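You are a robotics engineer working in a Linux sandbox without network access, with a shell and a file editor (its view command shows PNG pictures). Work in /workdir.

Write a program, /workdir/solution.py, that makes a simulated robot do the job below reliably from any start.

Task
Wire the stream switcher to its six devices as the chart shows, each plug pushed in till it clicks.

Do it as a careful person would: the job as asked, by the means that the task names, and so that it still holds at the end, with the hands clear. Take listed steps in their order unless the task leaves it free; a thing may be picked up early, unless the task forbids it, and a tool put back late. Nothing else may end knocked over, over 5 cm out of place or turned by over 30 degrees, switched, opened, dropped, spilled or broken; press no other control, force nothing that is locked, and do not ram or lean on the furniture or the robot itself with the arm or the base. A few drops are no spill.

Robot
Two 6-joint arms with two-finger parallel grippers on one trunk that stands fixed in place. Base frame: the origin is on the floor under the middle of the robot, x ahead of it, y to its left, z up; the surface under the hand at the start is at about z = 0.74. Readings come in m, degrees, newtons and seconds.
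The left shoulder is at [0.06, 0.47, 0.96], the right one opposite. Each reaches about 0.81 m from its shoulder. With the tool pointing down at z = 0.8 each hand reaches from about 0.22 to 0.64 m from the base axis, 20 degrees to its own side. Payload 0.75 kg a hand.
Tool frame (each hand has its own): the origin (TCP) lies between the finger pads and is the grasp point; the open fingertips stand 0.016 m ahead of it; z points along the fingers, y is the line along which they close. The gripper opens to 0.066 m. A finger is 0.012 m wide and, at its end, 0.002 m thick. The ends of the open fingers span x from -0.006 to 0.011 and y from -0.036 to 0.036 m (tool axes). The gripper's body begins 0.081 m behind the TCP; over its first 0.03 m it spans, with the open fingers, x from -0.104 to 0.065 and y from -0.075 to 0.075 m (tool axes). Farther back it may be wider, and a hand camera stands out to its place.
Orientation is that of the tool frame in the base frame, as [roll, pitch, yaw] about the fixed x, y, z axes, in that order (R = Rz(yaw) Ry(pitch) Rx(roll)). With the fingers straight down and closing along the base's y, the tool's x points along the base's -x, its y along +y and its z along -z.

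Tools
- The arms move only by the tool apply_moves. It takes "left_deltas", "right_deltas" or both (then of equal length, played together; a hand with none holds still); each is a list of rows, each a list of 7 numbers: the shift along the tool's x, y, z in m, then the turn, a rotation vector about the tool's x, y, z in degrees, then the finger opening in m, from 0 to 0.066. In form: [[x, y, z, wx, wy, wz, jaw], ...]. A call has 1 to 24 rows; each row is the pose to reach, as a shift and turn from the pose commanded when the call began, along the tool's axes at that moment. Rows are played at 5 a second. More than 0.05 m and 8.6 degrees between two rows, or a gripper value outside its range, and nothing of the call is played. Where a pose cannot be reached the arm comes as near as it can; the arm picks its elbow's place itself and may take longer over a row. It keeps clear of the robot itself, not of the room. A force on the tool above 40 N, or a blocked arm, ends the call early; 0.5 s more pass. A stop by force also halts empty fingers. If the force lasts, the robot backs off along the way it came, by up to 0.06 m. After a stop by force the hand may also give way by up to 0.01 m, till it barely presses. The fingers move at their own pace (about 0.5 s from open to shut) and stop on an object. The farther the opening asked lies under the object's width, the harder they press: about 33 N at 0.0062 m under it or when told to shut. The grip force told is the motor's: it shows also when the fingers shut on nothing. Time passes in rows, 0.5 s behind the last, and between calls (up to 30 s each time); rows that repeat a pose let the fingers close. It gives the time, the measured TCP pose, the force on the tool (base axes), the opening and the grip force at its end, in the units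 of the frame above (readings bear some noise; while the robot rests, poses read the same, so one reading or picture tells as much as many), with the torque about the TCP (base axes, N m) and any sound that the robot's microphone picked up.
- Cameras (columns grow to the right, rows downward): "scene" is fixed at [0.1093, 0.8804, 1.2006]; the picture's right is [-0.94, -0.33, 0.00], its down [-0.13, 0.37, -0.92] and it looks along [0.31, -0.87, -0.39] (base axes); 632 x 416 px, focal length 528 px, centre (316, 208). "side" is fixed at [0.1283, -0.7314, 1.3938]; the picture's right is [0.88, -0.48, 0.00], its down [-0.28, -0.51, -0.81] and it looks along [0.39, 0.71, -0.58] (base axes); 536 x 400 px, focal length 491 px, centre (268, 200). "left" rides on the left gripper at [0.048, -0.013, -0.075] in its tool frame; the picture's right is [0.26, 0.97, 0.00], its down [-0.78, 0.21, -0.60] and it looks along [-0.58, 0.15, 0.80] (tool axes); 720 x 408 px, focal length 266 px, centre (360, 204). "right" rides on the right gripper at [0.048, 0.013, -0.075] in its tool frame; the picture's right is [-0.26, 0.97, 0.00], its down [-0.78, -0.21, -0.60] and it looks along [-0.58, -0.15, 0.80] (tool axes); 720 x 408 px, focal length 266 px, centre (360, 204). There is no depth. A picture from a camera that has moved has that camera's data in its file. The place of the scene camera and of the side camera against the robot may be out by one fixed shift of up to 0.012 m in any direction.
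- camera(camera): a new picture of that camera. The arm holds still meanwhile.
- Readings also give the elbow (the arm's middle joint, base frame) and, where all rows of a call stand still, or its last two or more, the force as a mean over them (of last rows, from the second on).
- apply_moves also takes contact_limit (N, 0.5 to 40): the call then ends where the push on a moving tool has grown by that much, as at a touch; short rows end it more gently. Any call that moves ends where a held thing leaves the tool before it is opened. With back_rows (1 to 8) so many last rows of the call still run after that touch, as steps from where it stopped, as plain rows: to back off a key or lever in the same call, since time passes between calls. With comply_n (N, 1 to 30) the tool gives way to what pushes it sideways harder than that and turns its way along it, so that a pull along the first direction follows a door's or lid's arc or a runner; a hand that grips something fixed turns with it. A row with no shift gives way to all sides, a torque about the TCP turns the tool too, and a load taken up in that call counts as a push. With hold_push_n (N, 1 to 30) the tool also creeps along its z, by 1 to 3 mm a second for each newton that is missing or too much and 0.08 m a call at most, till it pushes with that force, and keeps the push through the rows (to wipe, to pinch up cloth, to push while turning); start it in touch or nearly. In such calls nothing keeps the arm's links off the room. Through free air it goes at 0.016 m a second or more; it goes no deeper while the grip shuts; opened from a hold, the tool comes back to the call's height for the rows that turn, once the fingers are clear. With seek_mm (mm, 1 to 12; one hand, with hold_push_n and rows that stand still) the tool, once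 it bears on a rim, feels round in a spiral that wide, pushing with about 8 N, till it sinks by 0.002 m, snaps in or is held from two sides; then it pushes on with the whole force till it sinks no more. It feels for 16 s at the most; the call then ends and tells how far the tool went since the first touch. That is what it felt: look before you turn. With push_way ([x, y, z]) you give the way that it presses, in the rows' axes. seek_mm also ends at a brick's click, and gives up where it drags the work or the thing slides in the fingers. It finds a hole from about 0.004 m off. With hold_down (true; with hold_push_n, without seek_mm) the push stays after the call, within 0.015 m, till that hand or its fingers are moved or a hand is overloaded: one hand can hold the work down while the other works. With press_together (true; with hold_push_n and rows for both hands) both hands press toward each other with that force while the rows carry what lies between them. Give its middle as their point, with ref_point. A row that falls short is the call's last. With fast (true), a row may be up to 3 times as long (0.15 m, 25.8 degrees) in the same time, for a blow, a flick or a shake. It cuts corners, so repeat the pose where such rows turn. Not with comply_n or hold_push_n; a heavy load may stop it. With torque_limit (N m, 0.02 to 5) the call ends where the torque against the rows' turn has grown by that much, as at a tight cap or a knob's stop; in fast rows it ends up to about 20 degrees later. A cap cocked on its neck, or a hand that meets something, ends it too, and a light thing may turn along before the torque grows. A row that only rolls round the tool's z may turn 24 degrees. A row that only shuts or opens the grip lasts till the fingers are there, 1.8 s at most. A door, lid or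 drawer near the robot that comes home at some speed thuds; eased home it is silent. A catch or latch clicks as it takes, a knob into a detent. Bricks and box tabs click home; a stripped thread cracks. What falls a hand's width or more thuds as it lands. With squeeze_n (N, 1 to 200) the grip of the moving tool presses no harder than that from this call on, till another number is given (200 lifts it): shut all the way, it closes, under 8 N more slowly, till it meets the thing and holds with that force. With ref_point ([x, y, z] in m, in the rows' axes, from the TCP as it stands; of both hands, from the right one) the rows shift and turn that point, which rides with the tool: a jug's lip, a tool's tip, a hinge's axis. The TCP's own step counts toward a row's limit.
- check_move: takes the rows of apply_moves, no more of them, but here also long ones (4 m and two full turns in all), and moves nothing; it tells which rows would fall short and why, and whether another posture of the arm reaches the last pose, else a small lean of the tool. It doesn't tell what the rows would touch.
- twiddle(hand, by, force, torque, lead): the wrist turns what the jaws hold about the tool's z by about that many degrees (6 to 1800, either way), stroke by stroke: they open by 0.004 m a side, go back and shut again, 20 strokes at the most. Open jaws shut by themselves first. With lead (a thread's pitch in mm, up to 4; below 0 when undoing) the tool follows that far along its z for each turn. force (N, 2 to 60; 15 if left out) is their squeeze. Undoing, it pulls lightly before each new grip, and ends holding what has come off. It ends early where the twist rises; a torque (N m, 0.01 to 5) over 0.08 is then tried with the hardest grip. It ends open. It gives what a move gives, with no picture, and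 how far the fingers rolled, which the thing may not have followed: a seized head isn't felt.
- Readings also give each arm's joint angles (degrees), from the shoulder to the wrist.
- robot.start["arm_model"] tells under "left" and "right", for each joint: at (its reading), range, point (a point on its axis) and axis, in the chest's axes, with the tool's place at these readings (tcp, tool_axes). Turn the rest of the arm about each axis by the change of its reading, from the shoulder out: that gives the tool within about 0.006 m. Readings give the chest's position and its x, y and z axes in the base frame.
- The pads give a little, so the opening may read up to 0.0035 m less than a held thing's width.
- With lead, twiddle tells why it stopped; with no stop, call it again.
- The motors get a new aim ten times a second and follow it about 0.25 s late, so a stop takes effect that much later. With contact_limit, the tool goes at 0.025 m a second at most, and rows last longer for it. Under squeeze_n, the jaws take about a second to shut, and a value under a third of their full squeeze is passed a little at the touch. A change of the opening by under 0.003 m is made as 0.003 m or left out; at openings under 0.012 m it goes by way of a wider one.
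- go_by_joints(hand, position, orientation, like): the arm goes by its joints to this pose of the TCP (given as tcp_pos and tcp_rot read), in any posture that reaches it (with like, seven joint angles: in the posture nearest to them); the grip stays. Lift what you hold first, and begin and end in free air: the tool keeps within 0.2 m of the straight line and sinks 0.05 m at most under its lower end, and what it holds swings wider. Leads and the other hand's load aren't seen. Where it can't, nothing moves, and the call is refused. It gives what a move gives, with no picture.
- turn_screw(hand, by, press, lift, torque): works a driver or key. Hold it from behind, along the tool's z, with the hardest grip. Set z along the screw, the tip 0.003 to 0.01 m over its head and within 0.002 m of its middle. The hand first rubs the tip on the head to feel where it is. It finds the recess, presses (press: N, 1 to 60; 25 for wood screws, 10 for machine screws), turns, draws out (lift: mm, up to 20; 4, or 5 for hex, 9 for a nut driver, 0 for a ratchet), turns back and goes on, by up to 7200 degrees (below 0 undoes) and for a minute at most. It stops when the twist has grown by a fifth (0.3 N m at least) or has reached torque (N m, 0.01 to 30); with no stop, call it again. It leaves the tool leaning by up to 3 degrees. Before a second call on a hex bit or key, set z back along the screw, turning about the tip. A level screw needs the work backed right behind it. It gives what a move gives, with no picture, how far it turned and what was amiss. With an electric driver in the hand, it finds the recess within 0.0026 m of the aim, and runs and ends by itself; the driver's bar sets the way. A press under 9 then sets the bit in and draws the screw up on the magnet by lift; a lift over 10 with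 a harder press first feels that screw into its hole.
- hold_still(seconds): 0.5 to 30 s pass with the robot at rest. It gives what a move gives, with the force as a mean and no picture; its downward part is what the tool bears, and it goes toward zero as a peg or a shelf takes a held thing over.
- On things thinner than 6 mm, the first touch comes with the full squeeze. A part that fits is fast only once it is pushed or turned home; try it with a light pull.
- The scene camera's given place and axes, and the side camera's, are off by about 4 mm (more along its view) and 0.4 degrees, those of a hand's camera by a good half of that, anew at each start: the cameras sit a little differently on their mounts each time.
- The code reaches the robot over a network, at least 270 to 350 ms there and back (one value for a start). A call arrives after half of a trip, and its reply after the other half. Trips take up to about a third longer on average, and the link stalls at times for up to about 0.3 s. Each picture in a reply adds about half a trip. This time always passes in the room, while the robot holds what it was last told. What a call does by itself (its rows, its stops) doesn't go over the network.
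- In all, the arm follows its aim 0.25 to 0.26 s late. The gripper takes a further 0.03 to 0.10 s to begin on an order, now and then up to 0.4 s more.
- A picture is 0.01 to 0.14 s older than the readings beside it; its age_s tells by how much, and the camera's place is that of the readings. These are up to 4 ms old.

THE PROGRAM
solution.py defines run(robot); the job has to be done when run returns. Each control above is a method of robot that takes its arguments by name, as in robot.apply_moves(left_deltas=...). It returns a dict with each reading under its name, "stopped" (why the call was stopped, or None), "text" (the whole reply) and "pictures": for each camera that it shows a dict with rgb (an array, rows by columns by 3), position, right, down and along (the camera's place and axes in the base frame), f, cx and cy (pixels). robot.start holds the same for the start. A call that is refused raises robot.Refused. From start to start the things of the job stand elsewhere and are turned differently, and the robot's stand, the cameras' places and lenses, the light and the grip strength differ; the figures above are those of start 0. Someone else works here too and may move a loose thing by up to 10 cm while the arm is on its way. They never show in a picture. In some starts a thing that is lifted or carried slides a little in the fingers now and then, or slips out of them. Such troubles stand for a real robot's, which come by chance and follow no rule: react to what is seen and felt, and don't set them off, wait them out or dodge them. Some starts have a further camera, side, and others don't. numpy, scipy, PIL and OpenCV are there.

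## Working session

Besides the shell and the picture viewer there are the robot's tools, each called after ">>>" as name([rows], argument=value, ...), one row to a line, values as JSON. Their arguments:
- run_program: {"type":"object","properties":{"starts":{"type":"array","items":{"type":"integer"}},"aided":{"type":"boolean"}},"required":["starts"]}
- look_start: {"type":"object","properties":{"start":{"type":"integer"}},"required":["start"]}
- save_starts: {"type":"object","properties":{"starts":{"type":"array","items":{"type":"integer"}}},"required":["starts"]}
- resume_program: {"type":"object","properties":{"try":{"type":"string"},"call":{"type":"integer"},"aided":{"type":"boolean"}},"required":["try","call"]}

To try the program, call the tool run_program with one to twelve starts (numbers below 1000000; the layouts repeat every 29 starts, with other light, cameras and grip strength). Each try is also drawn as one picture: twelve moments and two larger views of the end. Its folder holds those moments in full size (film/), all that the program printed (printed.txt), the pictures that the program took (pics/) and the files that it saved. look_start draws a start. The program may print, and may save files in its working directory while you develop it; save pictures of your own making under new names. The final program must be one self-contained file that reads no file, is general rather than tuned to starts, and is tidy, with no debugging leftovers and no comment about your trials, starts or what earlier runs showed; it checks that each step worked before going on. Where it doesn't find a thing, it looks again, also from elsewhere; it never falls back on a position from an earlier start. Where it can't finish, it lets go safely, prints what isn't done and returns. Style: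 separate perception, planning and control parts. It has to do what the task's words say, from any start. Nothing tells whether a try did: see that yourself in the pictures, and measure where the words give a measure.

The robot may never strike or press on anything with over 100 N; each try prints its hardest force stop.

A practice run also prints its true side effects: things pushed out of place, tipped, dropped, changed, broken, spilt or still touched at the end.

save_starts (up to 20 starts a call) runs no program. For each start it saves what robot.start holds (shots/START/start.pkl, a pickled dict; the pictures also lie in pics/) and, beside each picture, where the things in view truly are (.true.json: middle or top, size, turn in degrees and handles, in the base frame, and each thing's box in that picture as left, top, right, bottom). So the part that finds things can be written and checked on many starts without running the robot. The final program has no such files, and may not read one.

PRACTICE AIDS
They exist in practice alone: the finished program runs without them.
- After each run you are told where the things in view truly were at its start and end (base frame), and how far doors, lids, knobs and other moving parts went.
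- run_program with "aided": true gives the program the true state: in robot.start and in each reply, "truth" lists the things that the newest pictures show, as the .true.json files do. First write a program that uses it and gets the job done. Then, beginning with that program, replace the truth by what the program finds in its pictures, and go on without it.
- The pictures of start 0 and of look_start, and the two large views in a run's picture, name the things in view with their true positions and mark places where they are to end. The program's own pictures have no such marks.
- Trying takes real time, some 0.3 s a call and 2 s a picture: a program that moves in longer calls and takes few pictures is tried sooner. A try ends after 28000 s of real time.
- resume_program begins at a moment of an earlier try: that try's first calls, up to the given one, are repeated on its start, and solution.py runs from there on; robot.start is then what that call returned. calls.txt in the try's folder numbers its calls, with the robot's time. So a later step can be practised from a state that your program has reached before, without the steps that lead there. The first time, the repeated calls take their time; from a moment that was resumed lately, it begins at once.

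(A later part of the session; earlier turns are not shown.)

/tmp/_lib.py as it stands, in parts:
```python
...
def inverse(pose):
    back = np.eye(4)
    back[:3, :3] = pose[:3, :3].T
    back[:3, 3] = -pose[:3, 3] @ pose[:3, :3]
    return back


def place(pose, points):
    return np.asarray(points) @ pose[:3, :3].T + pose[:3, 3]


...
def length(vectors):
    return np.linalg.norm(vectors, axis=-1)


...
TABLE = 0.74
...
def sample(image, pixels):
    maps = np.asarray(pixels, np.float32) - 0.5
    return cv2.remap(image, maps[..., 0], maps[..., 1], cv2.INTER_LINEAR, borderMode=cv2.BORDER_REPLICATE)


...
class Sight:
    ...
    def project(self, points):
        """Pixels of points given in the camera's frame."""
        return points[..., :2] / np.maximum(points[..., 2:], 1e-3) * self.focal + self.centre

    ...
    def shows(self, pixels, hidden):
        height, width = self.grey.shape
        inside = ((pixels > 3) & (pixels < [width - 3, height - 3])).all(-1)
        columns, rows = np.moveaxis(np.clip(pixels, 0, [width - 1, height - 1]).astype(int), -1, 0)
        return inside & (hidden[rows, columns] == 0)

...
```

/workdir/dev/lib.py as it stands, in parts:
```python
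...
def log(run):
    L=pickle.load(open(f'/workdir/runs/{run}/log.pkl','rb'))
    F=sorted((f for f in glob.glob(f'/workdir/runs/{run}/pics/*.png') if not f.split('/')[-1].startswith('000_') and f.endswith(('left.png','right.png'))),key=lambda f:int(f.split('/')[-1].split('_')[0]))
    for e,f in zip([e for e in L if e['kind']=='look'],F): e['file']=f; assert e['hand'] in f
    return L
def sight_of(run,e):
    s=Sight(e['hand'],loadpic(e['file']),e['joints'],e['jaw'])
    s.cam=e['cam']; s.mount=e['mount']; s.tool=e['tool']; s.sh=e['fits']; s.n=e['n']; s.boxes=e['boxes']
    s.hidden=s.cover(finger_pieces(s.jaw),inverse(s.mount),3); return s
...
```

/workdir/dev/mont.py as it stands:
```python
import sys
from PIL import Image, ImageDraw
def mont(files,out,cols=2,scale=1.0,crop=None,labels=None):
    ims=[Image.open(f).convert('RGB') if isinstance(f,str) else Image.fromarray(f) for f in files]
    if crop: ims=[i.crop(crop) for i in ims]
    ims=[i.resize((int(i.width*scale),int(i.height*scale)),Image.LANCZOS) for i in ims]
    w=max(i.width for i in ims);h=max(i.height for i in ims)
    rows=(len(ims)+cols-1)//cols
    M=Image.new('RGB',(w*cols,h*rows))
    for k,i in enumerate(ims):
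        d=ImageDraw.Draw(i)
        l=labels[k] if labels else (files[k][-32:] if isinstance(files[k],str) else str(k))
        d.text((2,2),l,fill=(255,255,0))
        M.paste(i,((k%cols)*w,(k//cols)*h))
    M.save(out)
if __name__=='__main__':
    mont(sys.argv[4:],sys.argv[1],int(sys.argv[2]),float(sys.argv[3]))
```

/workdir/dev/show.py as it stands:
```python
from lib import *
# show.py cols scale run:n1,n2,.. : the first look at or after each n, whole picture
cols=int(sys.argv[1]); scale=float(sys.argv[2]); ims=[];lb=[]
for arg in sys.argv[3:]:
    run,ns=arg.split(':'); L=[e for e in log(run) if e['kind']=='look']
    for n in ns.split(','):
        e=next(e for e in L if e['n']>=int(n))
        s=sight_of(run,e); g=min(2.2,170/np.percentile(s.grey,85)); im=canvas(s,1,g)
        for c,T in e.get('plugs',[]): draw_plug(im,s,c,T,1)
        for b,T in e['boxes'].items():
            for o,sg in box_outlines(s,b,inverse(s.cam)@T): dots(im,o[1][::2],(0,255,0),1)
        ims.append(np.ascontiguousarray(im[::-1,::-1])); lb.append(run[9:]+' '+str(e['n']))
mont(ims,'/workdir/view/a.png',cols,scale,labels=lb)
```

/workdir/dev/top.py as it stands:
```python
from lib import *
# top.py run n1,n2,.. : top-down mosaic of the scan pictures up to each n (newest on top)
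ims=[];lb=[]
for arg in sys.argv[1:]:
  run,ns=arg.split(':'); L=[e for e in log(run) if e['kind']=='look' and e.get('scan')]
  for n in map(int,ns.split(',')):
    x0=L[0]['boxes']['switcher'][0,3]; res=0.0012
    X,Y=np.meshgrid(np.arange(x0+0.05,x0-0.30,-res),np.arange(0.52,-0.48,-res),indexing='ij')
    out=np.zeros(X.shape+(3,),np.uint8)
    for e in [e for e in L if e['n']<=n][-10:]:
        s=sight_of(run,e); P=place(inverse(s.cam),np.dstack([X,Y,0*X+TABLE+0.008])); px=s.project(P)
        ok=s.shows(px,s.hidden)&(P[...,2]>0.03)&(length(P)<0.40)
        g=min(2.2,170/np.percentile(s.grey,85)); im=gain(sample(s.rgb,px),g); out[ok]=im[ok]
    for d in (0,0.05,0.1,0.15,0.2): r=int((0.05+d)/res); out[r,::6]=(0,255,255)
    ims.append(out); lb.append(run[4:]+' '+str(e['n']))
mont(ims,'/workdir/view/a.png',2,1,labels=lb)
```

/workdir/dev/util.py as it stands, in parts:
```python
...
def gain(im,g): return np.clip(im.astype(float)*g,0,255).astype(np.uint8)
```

```bash
cd /workdir && awk '/^== #1594/,/^== #1645/' runs/015_start13/dbg.txt | grep -v '^  #' | sed -n '6,50p' | cut -c1-170; dev/sum.sh 015_start9 015_start17 015_start20 015_start27 015_start0 | grep -E ' p\(.*\|.* h' | cut -c1-200
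```

```text
  look 1601 {'cam': 1.0}  
    grasped [-10.4  -0.3  17.6][ 179.5  -25.5 -179. ] s0.97 b0.01 sd0.2 from [-10.9  -1.1  17.8][-179.2  -26.5  180. ]
  look 1603 {'cam': 1.0}  held [-10.5  -0.3  17.7][-179.4  -25.3 -179.4] s0.97 b-0.20
  look 1605 {'swi': 0.99, 'cam': 1.0}  held [-10.7  -0.2  17.6][ 179.7  -25.  -179.5] s0.91 b-0.19
  look 1607 {'mic': 1.0} [558.6 132.8   0. ] held [-10.6  -0.1  17.7][-179.8  -26.  -179.8] s0.97 b-0.12
  look 1609 {'mic': 1.0} [558.8 132.8  -0. ] held [-10.7  -0.1  17.6][ 179.8  -25.8 -180. ] s0.94 b-0.02
   lined h0.0 [-3.1 -0.2 -0.3][-0.7 -0.2  0.3]
    push ff0 [ 0.1 -0.5 -0.2][-0.1  0.   0.2] u[ 3.3 -0.2]
  look 1611 {'mic': 1.0} [558.4 132.8  -0.2] held [-10.8  -0.1  17.5][ 179.3  -24.7 -179.8] s0.94 b-0.11
    push ff0 [ 1.1 -0.4  0.6][0.1 0.1 0.3] u[0.5 0.1]
    push ff2 [4.7 0.5 1.3][-0.1 -0.   0. ] u[4.1 1. ]
  look 1614 {'mic': 1.0} [558.6 132.8  -0.4] held [-10.5  -0.   17.8][-179.2  -27.3  179.5] s0.83 b0.01
    push ff2 [ 8.9  0.1 -1.1][0.3 0.3 0.3] u[ 4.6 -0.9]
    push ff2 [ 8.9  0.1 -1.2][0.3 0.5 0.1] u[ 4.6 -0.9]
    push ff4 [ 9.4 -0.  -1. ][0.2 0.4 0.2] u[ 5.1 -1. ]
    push ff6 [ 9.4  0.  -1. ][0.1 0.4 0.1] u[ 5.1 -0.9]
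    push ff8 [10.6  1.  -1.1][0.  0.4 0.2] u[6.3 0. ]
  look 1620 {'mic': 1.0} [559.9 132.8  -0.9] held [-9.6  0.2 16.6][-177.9  -32.2  178. ] s0.80 b0.01 slid
    push ff8 [ 9.2  1.2 -0.9][0.1 0.7 1.5] u[ 1.5 -0.7]
    push ff8 [ 9.3  1.2 -0.7][0.2 0.5 1.3] u[ 1.5 -0.7]
    push ff10 [ 9.3  1.1 -0.7][0.2 0.5 1.2] u[ 1.5 -0.8]
    push ff12 [ 9.5  1.2 -0.6][0.1 0.5 1. ] u[ 1.7 -0.7]
    push ff14 [ 9.5  1.2 -0.6][0.  0.5 1. ] u[ 1.8 -0.7]
    push ff16 [ 9.5  1.  -0.7][0.1 0.7 0.6] u[ 1.8 -0.9]
    push ff18 [ 9.6  1.4 -0.5][-0.2  0.7  1.1] u[ 1.9 -0.4]
    push ff20 [ 9.6  1.5 -0.5][-0.1  0.7  1. ] u[ 1.9 -0.4]
    push ff22 [ 9.6  1.6 -0.4][-0.1  0.7  1. ] u[ 1.9 -0.3]
    push ff24 [ 9.8  1.7 -0.3][-0.2  0.7  0.9] u[ 2.1 -0.2]
    push ff26 [ 9.9  2.2 -0.2][-0.2  0.8  1. ] u[2.2 0.4]
    push ff26 [17.8  2.7  4. ][-1.2 -0.2  1.1] u[10.   0.8]
  look 1633 {'mic': 0.96} [561.1 133.9  -2.3] held [-7.9  0.2 17.5][-179.1  -33.8  178.7] s0.64 b-0.01 slid
    push ff26 [26.3  1.2  8.2][-1.5 -0.9  0.7] u[10.6 -0.4]
  map r(492,16,27) | red 
  look 1640 {'swi': 1.0, 'mic': 1.0}  
  look 1642 {'swi': 1.0, 'cam': 1.0, 'mic': 1.0}  
  look 1645 {'swi': 1.0, 'mon': 1.0}  
!! #1645 search red True
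== #1645 switcher r(548,-207,36) z747 s1.00 r lean31 back24 gap7 pull11 
#546 switcher p(468,383,4) z746 l lean34| h0 h0 !! #600 STOP the arm was blocked; the commanded pose is now th h-1 SNAP21
#638 mic p(438,381,67) z747 s0.93 l| h0 SNAP17
#456 switcher p(436,367,-9) z746 s0.96 l lean16| h0 SNAP9
#503 mic p(410,346,69) z747 l| h0 SNAP19
#299 switcher p(439,331,-14) z747 l lean16| !! #308 lies over h0 SNAP13
#346 mic p(411,308,62) z747 l| h0 SNAP21
#218 switcher p(449,367,30) z747 l| h0 !! #252 STOP the arm was blocked; the commanded pose is now th h0 SNAP23
#299 mic p(400,372,76) z747 s0.95 l| h0 h0 SNAP18
#352 switcher p(484,349,13) z747 s0.98 l| h0 SNAP22
#393 mic p(446,385,68) z747 s0.92 l| h0 !! #437 STOP the force on the tool passed its limit at 40 N (t h0 SNAP24
```

```bash
cd /workdir && for s in 0 9 17 20 27; do echo "## $s $(grep boxes runs/015_start$s/dbg.txt | cut -c1-45)"; grep -E '^==|^  map' runs/015_start$s/dbg.txt | awk '/^  map/{m=$0} /^==/{print m; print $0}' | sed -E 's/ [bg]\([^)]*\)\*?//g; s/ z7.*//' | awk '/^  map/{m=$0; next} / [pyr]\(/{print m "   " $0}' | head -9 | cut -c1-190; done
```

```text
## 0 boxes {'switcher': [553.0, 31.0, -1.0], 'rout
  map y(502,319,-3)* y(497,251,-2)* r(484,3,-2)* r(481,-66,-3)* p(492,367,15)* p(471,436,16)* w(473,189,4)* w(463,101,4)* | white pyrbg   == #41 spot r(484,3,-2)
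  map y(492,300,-4)* y(486,230,-5)* r(513,-36,-9) r(481,-66,2) p(468,417,14)* p(484,349,14)* | purple yrbg   == #334 spot y(486,230,-5)
  map y(513,256,1)* y(492,300,-5)* r(513,-36,-9) r(481,-66,2) p(468,417,14)* p(484,349,13)* | purple yrbg   == #352 switcher p(484,349,13)
  map y(510,260,24)* y(494,301,25)* r(513,-36,-9) r(481,-66,2) p(446,385,68)* | purple yrbg   == #393 mic p(446,385,68)
  map y(508,269,30)* y(503,245,39)* r(513,-36,-9) r(481,-66,2) | yellow rbg   == #486 switcher y(503,245,39)
  map r(513,-36,-9) r(481,-66,2) | yellow rbg   == #533 drag y(529,155,1)
  map r(512,-36,-10)* r(479,-65,1)* | yellow rbg   == #552 router y(494,171,15)
  map y(504,403,32)* r(512,-36,-10) r(479,-65,1) | yellow rbg   == #584 router y(504,403,32)
  map y(537,455,24)* r(512,-36,-10) r(479,-65,1) | yellow rbg   == #610 router y(537,455,24)
## 9 boxes {'switcher': [531.0, 44.0, -3.0], 'rout
  map y(512,292,3)* y(516,223,5)* r(462,-17,2)* r(472,-80,10)* p(468,382,3)* p(465,452,5)* w(505,41,-12)* w(501,159,4)* | red bgwpy   == #63 camera r(462,-17,2)
  map y(516,223,4)* y(511,292,3)* r(426,19,-73)* p(468,383,4)* p(465,452,4)* w(500,159,3)* w(504,41,-14)* | red bgwpy   == #97 switcher r(426,19,-73)
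  map y(511,293,5)* y(516,222,3)* p(467,383,3)* p(465,453,5)* | purple y   == #524 spot y(516,222,3)
  map y(504,184,-2)* y(511,292,4)* p(468,383,4)* p(464,453,5)* | purple y   == #546 switcher p(468,383,4)
  map y(504,183,-3)* y(511,292,4) p(438,381,67)* | purple y   == #638 mic p(438,381,67)
  map y(504,183,-3)* y(511,292,4)* | yellow    == #689 switcher y(504,183,-3)
  map y(512,293,5)* | yellow    == #729 router y(512,293,5)
  map y(512,293,5)* | yellow    == #784 router y(555,451,4)
## 17 boxes {'switcher': [539.0, 35.0, 4.0], 'route
  map y(505,297,12)* y(520,228,12)* r(443,-43,9) r(433,21,7) p(448,436,-7)* p(436,366,-9)* w(487,172,6)* w(396,58,0) | purple yrbg   == #436 spot y(520,228,12)
  map y(529,267,18)* y(506,297,9)* r(443,-43,9) r(433,21,7) p(448,436,-10)* p(436,367,-9)* w(487,172,6) w(396,58,0) | purple yrbg   == #456 switcher p(436,367,-9)
  map y(506,298,14)* y(530,270,25)* r(443,-43,9) r(433,21,7) p(410,346,69)* w(487,172,12)* w(396,58,0) | purple yrbg   == #503 mic p(410,346,69)
  map y(506,298,14)* y(530,270,25)* r(443,-43,9) r(433,21,7) w(486,171,11)* w(396,58,0) | yellow rbg   == #550 switcher y(530,270,25)
  map y(530,271,27)* y(506,298,14)* r(443,-43,9) r(433,21,7) w(485,166,7)* w(396,58,0) | yellow rbg   == #566 switcher y(530,271,27)
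  map y(506,299,18)* r(443,-43,9) r(433,21,7) w(467,159,-2)* w(396,58,0) | yellow rbg   == #603 router y(506,299,18)
  map y(506,299,18)* r(443,-43,9) r(433,21,7) w(467,159,-2)* w(396,58,0) | yellow rbg   == #645 router y(567,433,0)
  map y(506,299,18)* r(443,-43,9) r(433,21,7) w(467,159,-2)* w(396,58,0) | yellow rbg   == #674 router y(567,433,0)
  map y(506,299,18)* r(443,-43,9) r(433,21,7) w(467,159,-2)* w(396,58,0) | yellow rbg   == #701 router y(567,433,0)
## 20 boxes {'switcher': [497.0, -6.0, 0.0], 'route
  map y(444,170,29)* y(408,231,30)* r(405,-78,20)* r(380,-13,23)* p(439,331,-15)* p(457,398,-16)* | purple yrb   == #280 spot y(444,170,29)
  map y(408,231,31)* y(454,141,15)* r(405,-78,22)* r(366,-5,112)* p(439,331,-14)* p(457,398,-16)* | purple yrb   == #299 switcher p(439,331,-14)
  map y(409,230,30)* y(455,141,15)* r(381,-13,24)* r(405,-79,21)* p(411,308,62)* | purple yrb   == #346 mic p(411,308,62)
  map y(409,231,30)* y(455,141,15)* r(377,-32,-68)* r(405,-79,21) | yellow rb   == #399 switcher y(455,141,15)
  map y(409,230,29)* r(405,-79,21) r(351,-21,-175)* | yellow rb   == #435 router y(409,230,29)
  map r(406,-79,21)* r(381,-14,24)* | red b   == #476 camera r(381,-14,24)
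  map r(389,-59,-69)* | red b   == #515 switcher r(389,-59,-69)
  map r(409,-38,-72)* | red b   == #534 switcher r(409,-38,-72)
  map r(434,60,-39)* | red b   == #639 switcher r(434,60,-39)
## 27 boxes {'switcher': [554.0, 40.0, -0.0], 'rout
  map y(457,313,25)* y(486,249,22)* r(441,-47,-5)* r(449,22,-5)* p(453,372,30)* p(418,433,31)* w(486,72,-8)* w(492,136,-7)* | white pyrbg   == #39 spot r(441,-47,-5)
  map y(481,244,21)* y(453,308,25)* r(463,38,17)* r(515,-42,9) p(449,367,30)* p(415,429,32)* | purple yrbg   == #200 spot y(481,244,21)
  map y(487,286,30)* y(453,307,21)* r(515,-42,9) r(463,39,17)* p(449,367,30)* p(415,429,31)* | purple yrbg   == #218 switcher p(449,367,30)
  map y(487,286,30)* y(453,307,21)* r(464,38,16)* r(515,-42,9) p(400,372,76)* | purple yrbg   == #299 mic p(400,372,76)
  map y(485,285,31)* y(454,307,21)* r(515,-42,9) r(464,38,16) | yellow rbg   == #374 switcher y(485,285,31)
  map y(454,310,36)* r(515,-42,9) r(464,38,16) | yellow rbg   == #414 router y(454,310,36)
  map r(515,-43,11)* r(464,37,16)* | red bg   == #459 camera r(464,37,16)
  map r(469,26,-62)* | red bg   == #498 switcher r(469,26,-62)
```

```bash
cd /workdir/dev && python3 top.py 015_start0:$(grep -E '^== .* (switcher|mic) p|^== .* (switcher|router|spot) y' ../runs/015_start0/dbg.txt | head -6 | sed -E 's/== #([0-9]+).*/\1/' | paste -sd,)
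```

```text
(no output)
```

View /workdir/view/a.png

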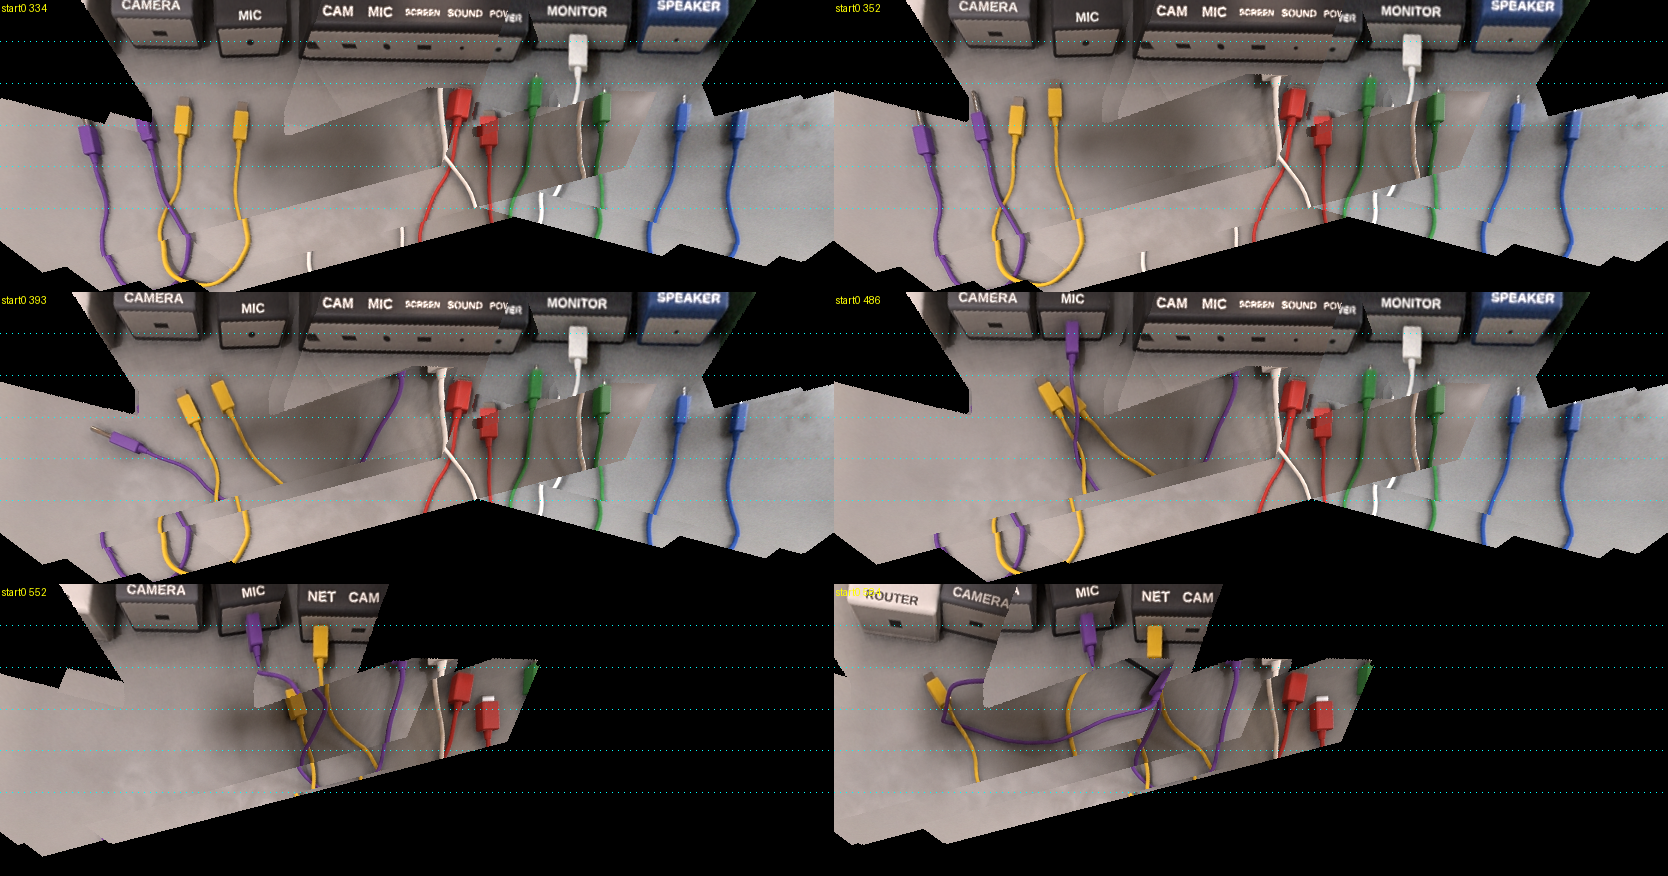

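```bash
cd /workdir/dev && cat > /tmp/ini.py <<'E'
import sys; sys.path.insert(0,'/workdir/dev')
from lib import *
ims=[];lb=[]
for s in (0,4,9,13,17,20,27):
    run=f'015_start{s}'; L=[e for e in log(run) if e['kind']=='look']
    x0=next(e for e in L if e['boxes'])['boxes']['switcher'][0,3]
    res=0.0012
    X,Y=np.meshgrid(np.arange(x0-0.02,x0-0.34,-res),np.arange(0.52,-0.48,-res),indexing='ij')
    out=np.zeros(X.shape+(3,),np.uint8); best=np.full(X.shape,9.)
    for e in [e for e in L if e['n']<=38]:
        if not e.get('scan') and e['n']>5: continue
        si=sight_of(run,e); P=place(inverse(si.cam),np.dstack([X,Y,0*X+TABLE+0.004])); px=si.project(P)
        ok=si.shows(px,si.hidden)&(P[...,2]>0.03)&(length(P)<best)
        g=min(2.2,170/np.percentile(si.grey,85)); im=gain(sample(si.rgb,px),g); out[ok]=im[ok]; best[ok]=length(P)[ok]
    ims.append(out); lb.append(str(s))
mont(ims,'/workdir/view/a.png',2,1,labels=lb)
E
python3 /tmp/ini.py
```

```text
(no output)
```

View /workdir/view/a.png

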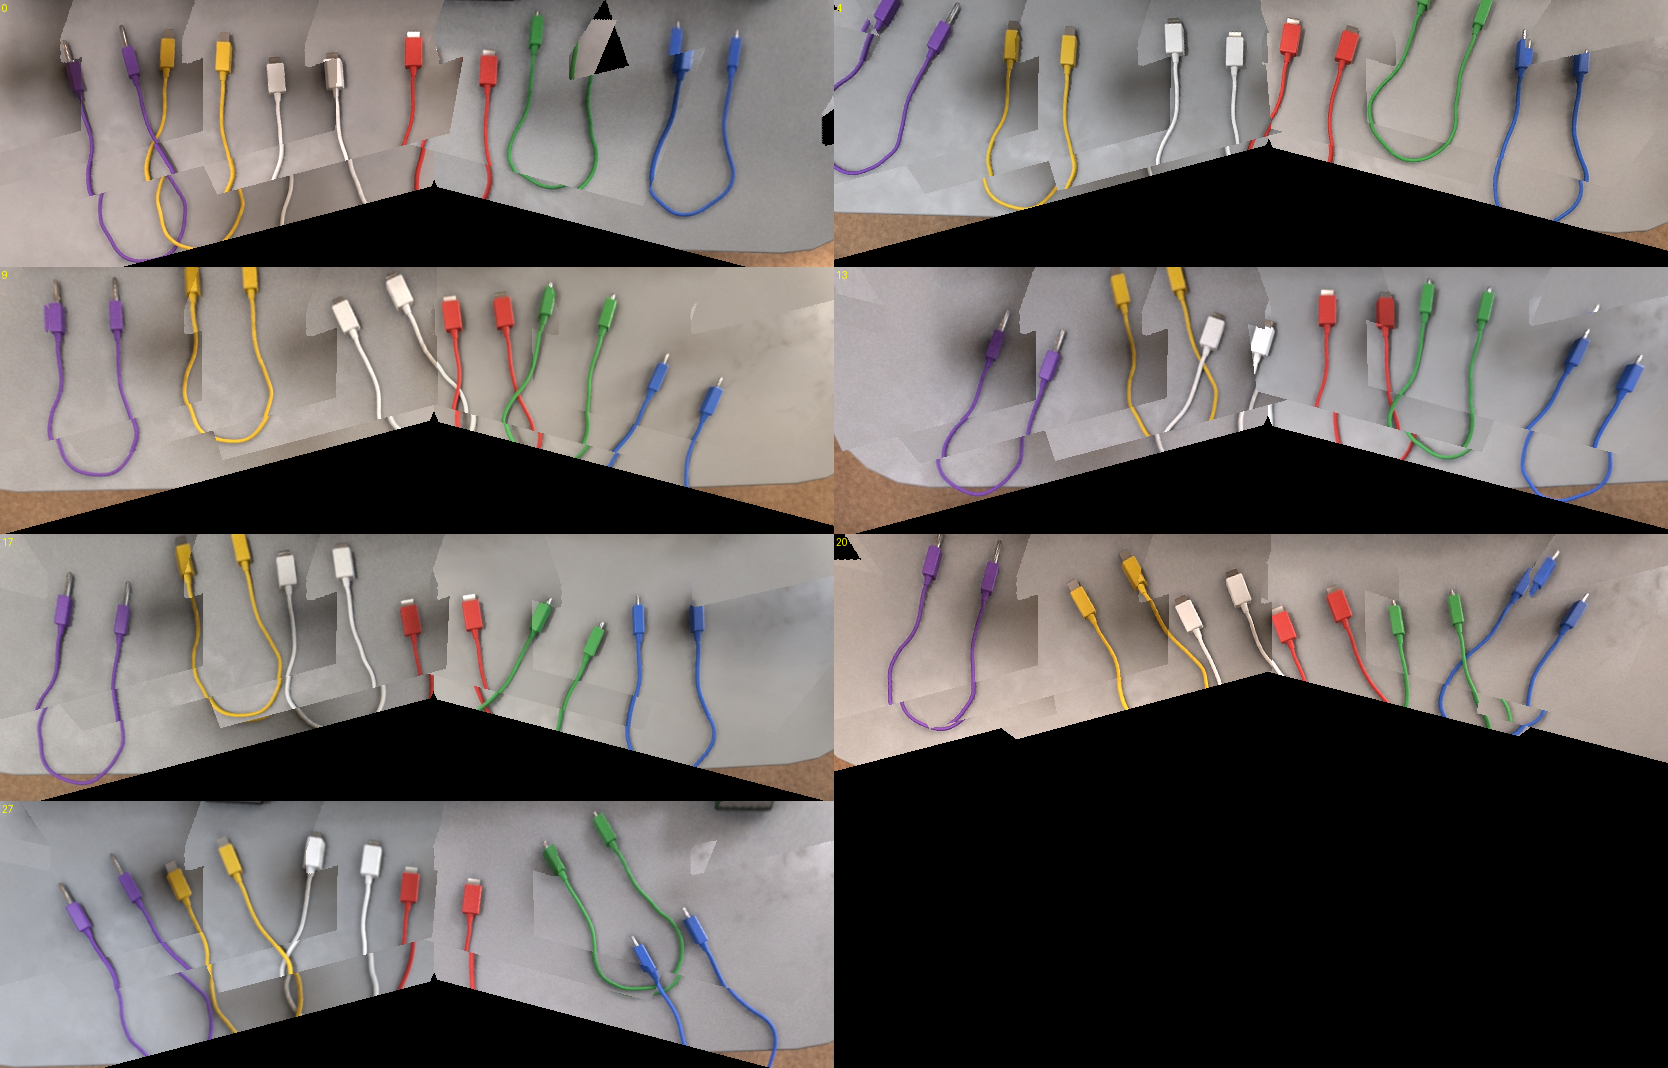

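```bash
cd /workdir && awk '/^== #486/,/^== #584/' runs/015_start0/dbg.txt | grep -E '^==|look|!!|STOP|snap' | cut -c1-150; cd dev; python3 show.py 3 0.75 015_start0:486,494,496,498,533,552,558,560,562,564,566,570
```

```text
== #486 switcher y(503,245,39) z746 s0.79 l lean31 back24 gap4 pull0 
  look 488 {'swi': 0.99, 'cam': 1.0, 'mic': 1.0}  
  look 490 {'swi': 0.96, 'cam': 1.0, 'mic': 1.0}  
  look 493 {'swi': 0.88, 'cam': 1.0}  
  look 495 {'swi': 0.89, 'cam': 1.0, 'mic': 1.0}  held [-16.1   0.   24.5][179.6 -31.5 179.9] s0.82 b0.34
!! #495 lies over
  look 497 {'swi': 0.97, 'cam': 1.0, 'mic': 1.0}  held [-16.2  -0.   24.5][ 179.4  -31.1 -180. ] s0.91 b0.32
!! #497 lies over
  look 499 {'swi': 0.99, 'cam': 1.0}  held [-13.9  -0.4  22. ][ 179.2  -34.  -179.6] s0.81 b0.32 slid
!! #499 lies over
  look 501 {'swi': 0.99, 'cam': 0.99, 'mic': 0.65}  held [-14.4  -0.2  21.9][179.5 -33.2 179.5] s0.92 b0.26
  look 503 {'swi': 1.0} [552.   30.8  -1.3] held [-14.3  -0.3  21.9][-179.3  -33.8  179.9] s0.96 b0.23
  look 505 {'swi': 1.0} [552.4  30.8  -1.2] held [-14.2  -0.2  21.9][-179.1  -33.5  179.4] s1.00 b0.27
  look 509 {'swi': 1.0} [552.6  30.8  -1.1] held [-14.7   0.1  21.7][-179.9  -32.1  178.9] s0.97 b0.27
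  look 513 {'swi': 1.0} [552.6  30.8  -1.1] held [-14.5   0.1  21.3][-179.7  -32.3  178.8] s0.92 b0.31
  look 515 {'swi': 1.0} [552.6  30.8  -1.1] held [-14.7  -0.1  21.6][179.6 -31.9 179.3] s0.76 b0.27
  look 519 {'swi': 1.0} [552.8  30.8  -1. ] held [-14.8  -0.4  21.7][179.4 -32.  179.8] s0.89 b0.24
  #523 t667 la [527.  135.4 775. ] F[-27.2, 7.6, -1.6] w14.7  ['heard: snap']
  look 529 {'cam': 1.0, 'mic': 1.0}  
  look 531 {'cam': 1.0, 'mic': 1.0}  
  look 533 {'swi': 1.0, 'cam': 1.0, 'mic': 1.0}  
!! #533 search yellow True
== #533 drag y(529,155,1) z746 s1.00 l lean31 back43 gap2 pull50 
  look 535 {'swi': 1.0, 'rou': 1.0, 'cam': 0.95, 'mic': 1.0}  
  look 537 {'swi': 1.0, 'rou': 1.0}  
  look 548 {'swi': 1.0, 'cam': 1.0, 'mic': 1.0}  
  look 550 {'swi': 1.0, 'cam': 1.0, 'mic': 1.0}  
  look 552 {'cam': 1.0, 'mic': 1.0}  
!! #552 search yellow True
== #552 router y(494,171,15) z747 s1.00 l lean22 back18 gap7 pull25 
  look 554 {'swi': 1.0, 'mic': 1.0}  
  look 556 {'swi': 1.0, 'mic': 1.0}  
  look 562 {'swi': 1.0, 'mic': 1.0}  
  look 564 {'swi': 1.0, 'mic': 1.0}  held [-12.9  -0.5  18.5][ 179.2  -25.6 -178.7] s0.94 b0.15
!! #564 lies over
  look 566 {'swi': 1.0, 'mic': 1.0}  held [-13.2  -0.4  18.6][ 179.7  -24.9 -179.2] s0.86 b0.11
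!! #566 lies over
  look 568 {'swi': 1.0, 'mic': 1.0}  held [-13.1  -0.8  18.6][ 179.4  -25.1 -178.3] s0.90 b0.06
  look 570 {'cam': 0.06, 'mic': 0.14}  held [-13.    0.1  18.7][-179.5  -25.   179.3] s1.00 b0.03
  look 572 {'rou': 0.0} [561.2 437.4  -5.6] held [-12.9   0.   18.6][-179.7  -25.3  179.3] s0.87 b0.07
  look 574 {'rou': 1.0} [557.3 437.   -4.8] held [-12.9   0.1  18.6][-179.5  -25.2  179. ] s1.00 b0.05
  look 576 {'rou': 1.0} [557.8 436.9  -6.2] held [-12.7   0.1  18.5][-179.5  -25.4  179.1] s1.00 b0.13
  #577 t738 la [509.5 398.7 776.8] F[-3.2, -2.3, 0.2] w14.9 STOP 7 (left hand): the arm was blocked; the commanded pose is now the measured one 
!! #577 stopped in row 7 (left hand): the arm was blocked; the commanded pose is now the measured 
  look 584 {'rou': 1.0, 'cam': 1.0}  
== #584 router y(504,403,32) z746 s0.94 l lean22 back12 gap4 pull0 
```

View /workdir/view/a.png

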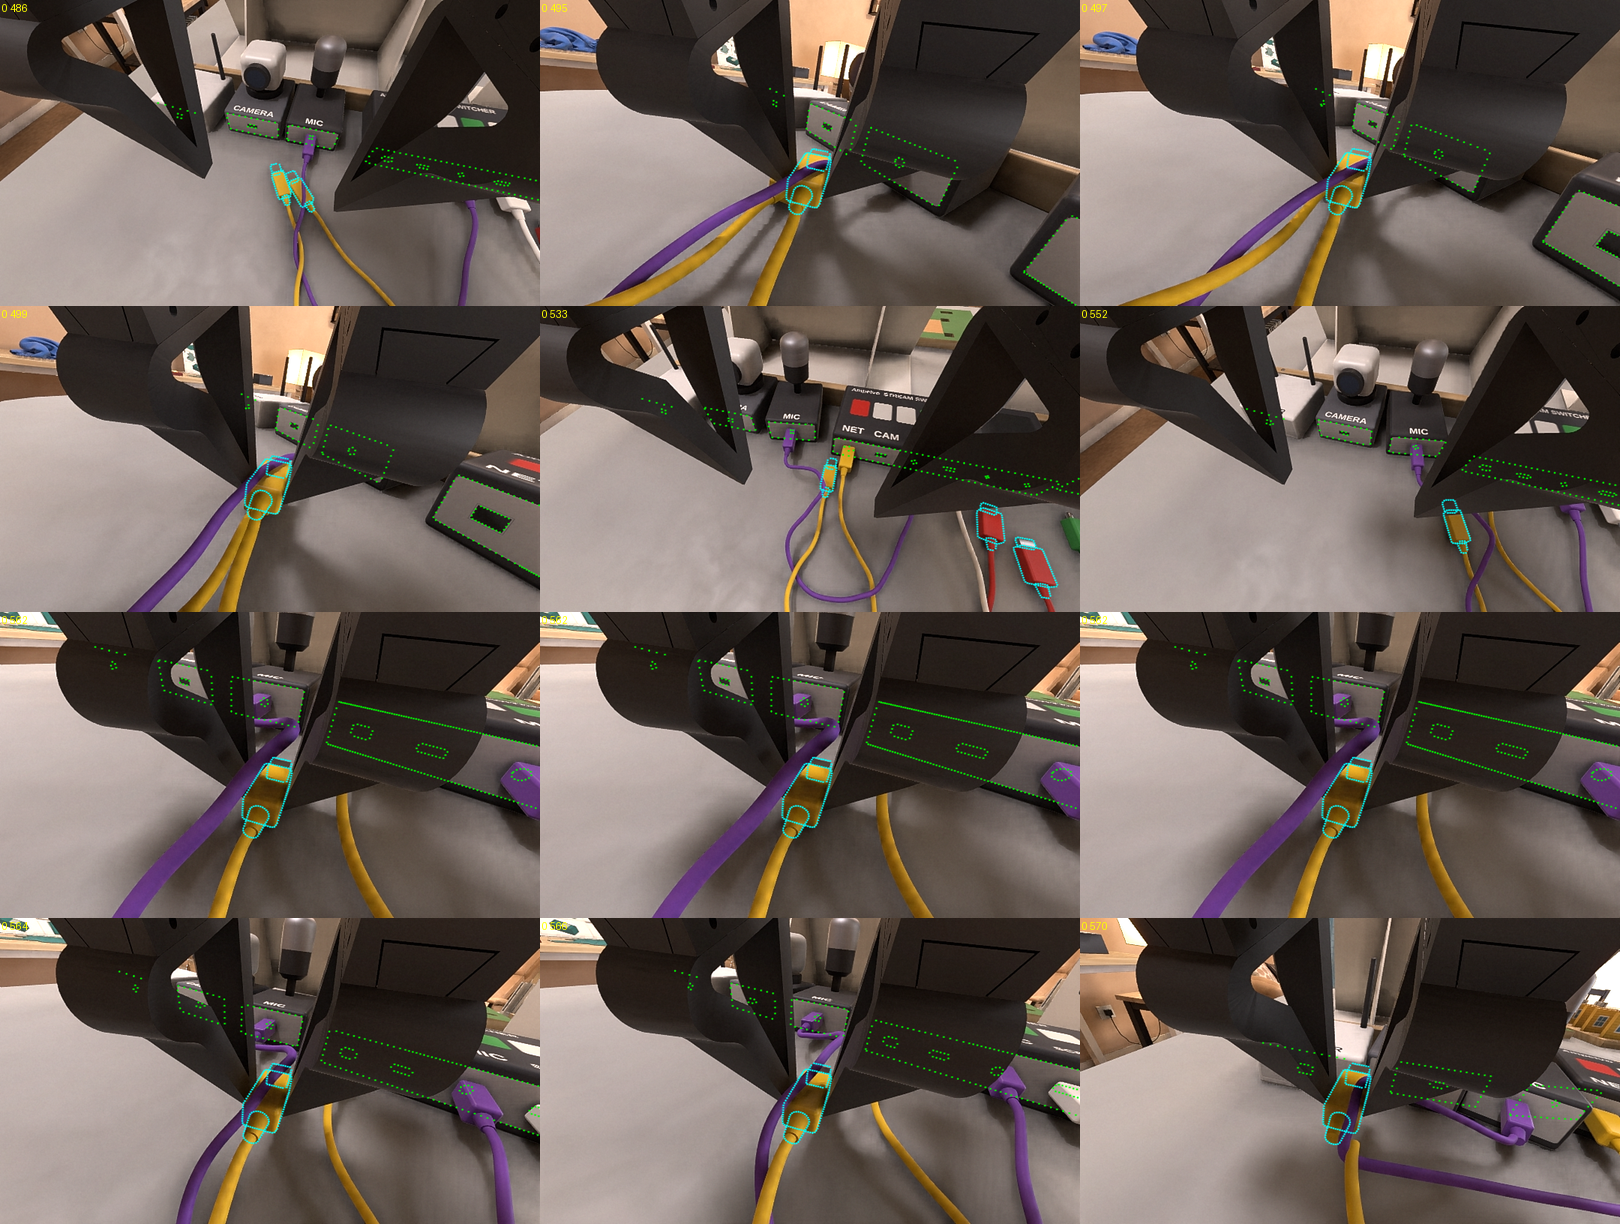

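```bash
cd /workdir && cat runs/015_start24/dbg.txt | cut -c1-150 | tail -52 | head -34; cd dev; python3 show.py 3 0.75 015_start24:25,27,29,31,33,35
```

```text
  look 34 {}  
  #35 t49 ra [ 413.8 -118.   889.2] F[-0.1, -1.4, -4.7] w66.1  
  #36 t52 ra [ 414.3 -440.7  886. ] F[-5.1, 0.3, -2.3] w0.0  
  look 37 {}  
  #38 t55 ra [ 416.2 -270.5  870.2] F[-5.6, -3.9, 1.1] w0.0  
  look 39 {}  
  #40 t57 ra [ 422.4 -380.2  871.4] F[8.3, 1.9, -2.5] w0.0  
  look 41 {}  
  #42 t61 ra [414.4 -49.5 869.5] F[-4.6, -9.3, 1.9] w0.0  
  look 43 {}  
  #44 t63 ra [414.4 -49.2 907.3] F[-0.9, -1.5, -4.0] w65.7  
  #45 t67 ra [ 419.  -440.1  890.9] F[-1.2, 0.5, 1.6] w0.0  
  look 46 {}  
  #47 t69 ra [ 416.5 -267.9  869.6] F[-5.6, -4.9, 0.1] w0.0  
  look 48 {}  
  #49 t72 ra [ 421.  -377.4  870.7] F[4.0, 1.6, -3.6] w0.0  
  look 50 {}  
  #51 t76 ra [414.  -50.8 872.4] F[-5.5, -9.8, 1.6] w0.0  
  look 52 {}  
  #53 t78 ra [413.9 -51.6 912.3] F[0.0, -0.6, -4.2] w66.1  
  #54 t81 ra [ 415.  -470.9  904.4] F[-7.3, 0.9, -1.0] w0.0  
  look 55 {}  
  #56 t84 ra [ 416.2 -298.7  885.5] F[-5.2, -4.1, 1.1] w0.0  
  look 57 {}  
  #58 t86 ra [ 415.3 -410.1  880.7] F[0.8, 1.3, -3.8] w0.0  
  look 59 {}  
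  #60 t90 ra [414.8 -78.8 884.5] F[-5.4, -8.3, 0.5] w0.0  
  look 61 {}  
  #62 t92 ra [414.9 -78.3 923.2] F[-0.5, -0.3, -4.8] w65.7  
  #63 t94 rg [ 300.4 -329.3  975.6] F[5.8, 5.3, 1.5] w65.7  
  #64 t96 la [416.4 440.  889.9] F[-6.4, 0.0, 0.3] w0.0  
  look 65 {'swi': 1.0, 'rou': 1.0, 'cam': 1.0, 'mic': 1.0}  
  #66 t99 la [416.3 267.  869.9] F[-5.6, 4.3, 0.5] w0.0  
  look 67 {'swi': 1.0, 'rou': 1.0, 'cam': 0.97, 'mic': 1.0}  
```

View /workdir/view/a.png

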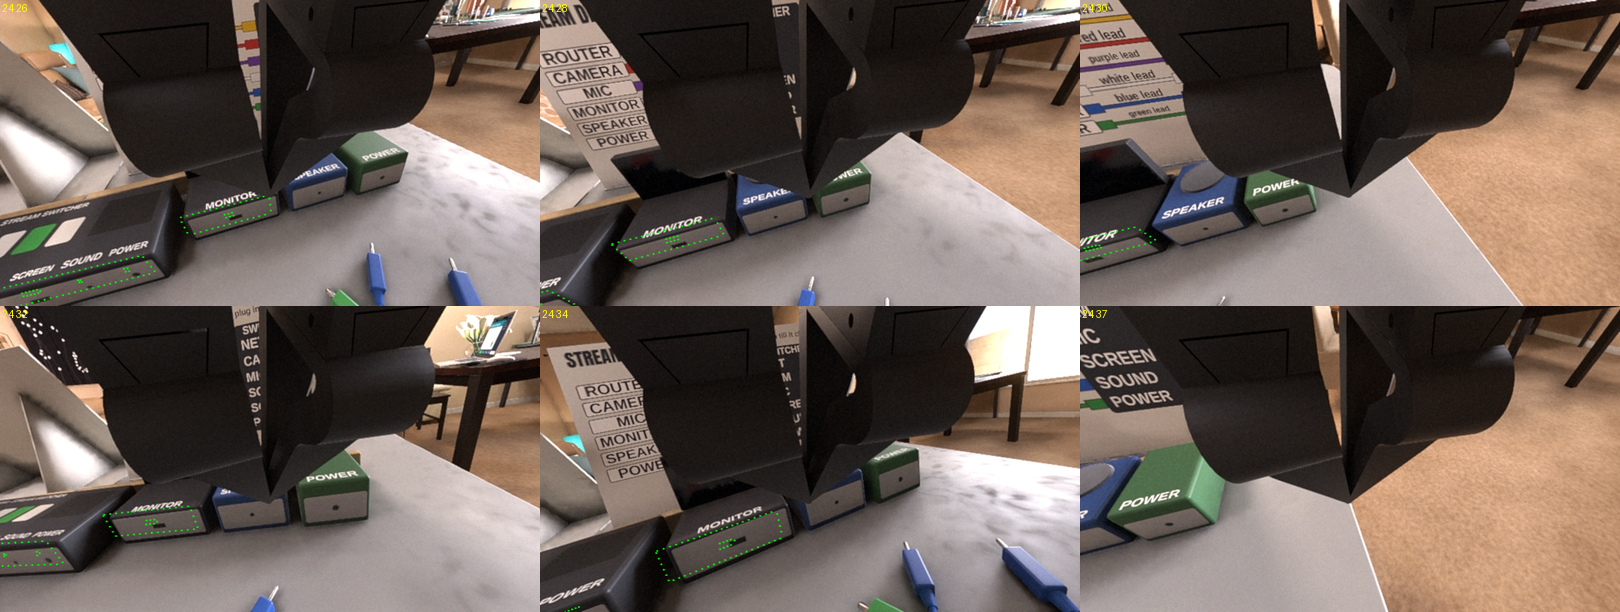

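```bash
cd /workdir && dev/sum.sh -b 015_start0 015_start9 015_start17 015_start20 015_start27 | sed -E 's/ !! #[0-9]+ lies over//g' | grep -E '^#####|h0 h0|STOP|left in|does not' | cut -c1-210
```

```text
##### 015_start0 snaps 7 steps 54  real 3382 cpu 396 calls 1497
#41 spot r(484,3,-2) z746 r r(527,-32,0)| !! #58 STOP the held thing left the tool; the commanded pose i
#112 monitor w(457,21,-8) z743 s0.92 r back24 pull34| !! #128 the plug cannot be pushed home with this grip !! #131 STOP the force on the tool passed its limit at 40 N (t
#179 switcher w(453,115,62) z744 s0.86 l lean34| h0 h0 h1 h-1 h1.9 h-1.9 !! #264 the plug does not go in
#273 switcher w(488,22,33) z746 s0.86 r lean46 back24| h0 h0 SNAP22
#393 mic p(446,385,68) z747 s0.92 l| h0 !! #437 STOP the force on the tool passed its limit at 40 N (t h0 SNAP24
#552 router y(494,171,15) z747 l lean22 pull25| !! #577 STOP the arm was blocked; the commanded pose is now th
#610 router y(537,455,24) z746 l lean25 back24| h0 !! #656 STOP the force on the tool passed its limit at 40 N (t !! #656 left in [17.4 -1.4  2.4][ 0.4 -0.7  0.5]
#662 router y(573,442,-5) z763 l lean25 gap5| !! #687 STOP the force on the tool passed its limit at 40 N (t
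#778 switcher r(430,65,-47) z748 l lean19| !! #794 the plug or its socket cannot be made out !! #797 STOP the force on the tool passed its limit at 40 N (t
#959 switcher b(455,-28,34) z746 r back24| !! #976 the plug or its socket cannot be made out !! #978 STOP the force on the tool passed its limit at 40 N (t
#1293 switcher b(398,-19,77) z746 r lean37 gap4| !! #1308 the plug or its socket cannot be made out !! #1312 STOP the force on the tool passed its limit at 40 N (
#1317 switcher b(472,-45,49) z746 r| !! #1334 the plug or its socket cannot be made out !! #1336 STOP the force on the tool passed its limit at 45 N (
##### 015_start9 snaps 12 steps 20  real 1862 cpu 78 calls 842
#402 monitor w(456,15,-18) z747 s0.83 r back24| h0 !! #443 STOP the arm was blocked; the commanded pose is now th !! #443 left in [ 6.7  0.8 -2.7][-0.6  0.1 -0.2] !! #451 search white True
#546 switcher p(468,383,4) z746 l lean34| h0 h0 !! #600 STOP the arm was blocked; the commanded pose is now th h-1 SNAP21
#729 router y(512,293,5) z746 l lean19| h0 h0 !! #778 STOP the force on the tool passed its limit at 40 N (t !! #778 left in [8.9 4.6 0.8][ 0.3 -0.1  0.3]
##### 015_start17 snaps 11 steps 58  real 3307 cpu 190 calls 1733
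#550 switcher y(530,270,25) z746 l| !! #561 STOP the held thing left the tool; the commanded pose 
#603 router y(506,299,18) z746 l lean22| h0 !! #639 STOP the force on the tool passed its limit at 40 N (t !! #639 left in [10.6 -1.2  0.1][ 0.3 -0.1  0.3]
#645 router y(567,433,0) z763 l lean22 gap5| !! #667 STOP the force on the tool passed its limit at 40 N (t
#674 router y(567,433,0) z763 l lean22 gap5| !! #694 STOP the force on the tool passed its limit at 40 N (t
#730 router y(568,433,0) z763 l lean22 gap5| !! #752 STOP the force on the tool passed its limit at 40 N (t
#990 power g(520,-191,-4) z746 r| h0 h0 SNAP10
#1467 monitor w(457,29,-13) z743 s0.88 r lean34 back24| h0 !! #1505 STOP the arm was blocked; the commanded pose is now t !! #1505 left in [ 6.9  0.9 -0.1][-0.5 -0.4 -0.5] !! #1513 search white True
#1556 switcher w(445,142,67) z744 s0.73 l back28 pull32| h0 h0 h1 h-1 !! #1634 the plug cannot be pushed home with this grip
#1643 switcher w(464,111,45) z746 s0.93 l pull8| h0 h0 SNAP16
##### 015_start20 snaps 12 steps 16  real 2110 cpu 70 calls 924
#99 power g(416,-238,-9) z747 r lean16| h0 h0 SNAP25
#166 monitor w(426,43,21) z746 s0.96 r| h0 h0 SNAP19
#534 switcher r(409,-38,-72) z746 s0.80 l| h0 h0 h1 h-1 h1.9 h-1.9 !! #630 the plug does not go in
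#639 switcher r(434,60,-39) z746 l lean25| h0 h0 h-1 h1 h-1.9 h1.9 SNAP22
#783 switcher b(460,-325,-47) z746 s0.88 r gap2 pull33| h0 h0 h1 h-1 h1.9 SNAP18
##### 015_start27 snaps 12 steps 17  real 1690 cpu 80 calls 774
#151 monitor w(471,-32,-9) z746 r| h0 h0 SNAP22
#218 switcher p(449,367,30) z747 l| h0 !! #252 STOP the arm was blocked; the commanded pose is now th h0 SNAP23
#299 mic p(400,372,76) z747 s0.95 l| h0 h0 SNAP18
```

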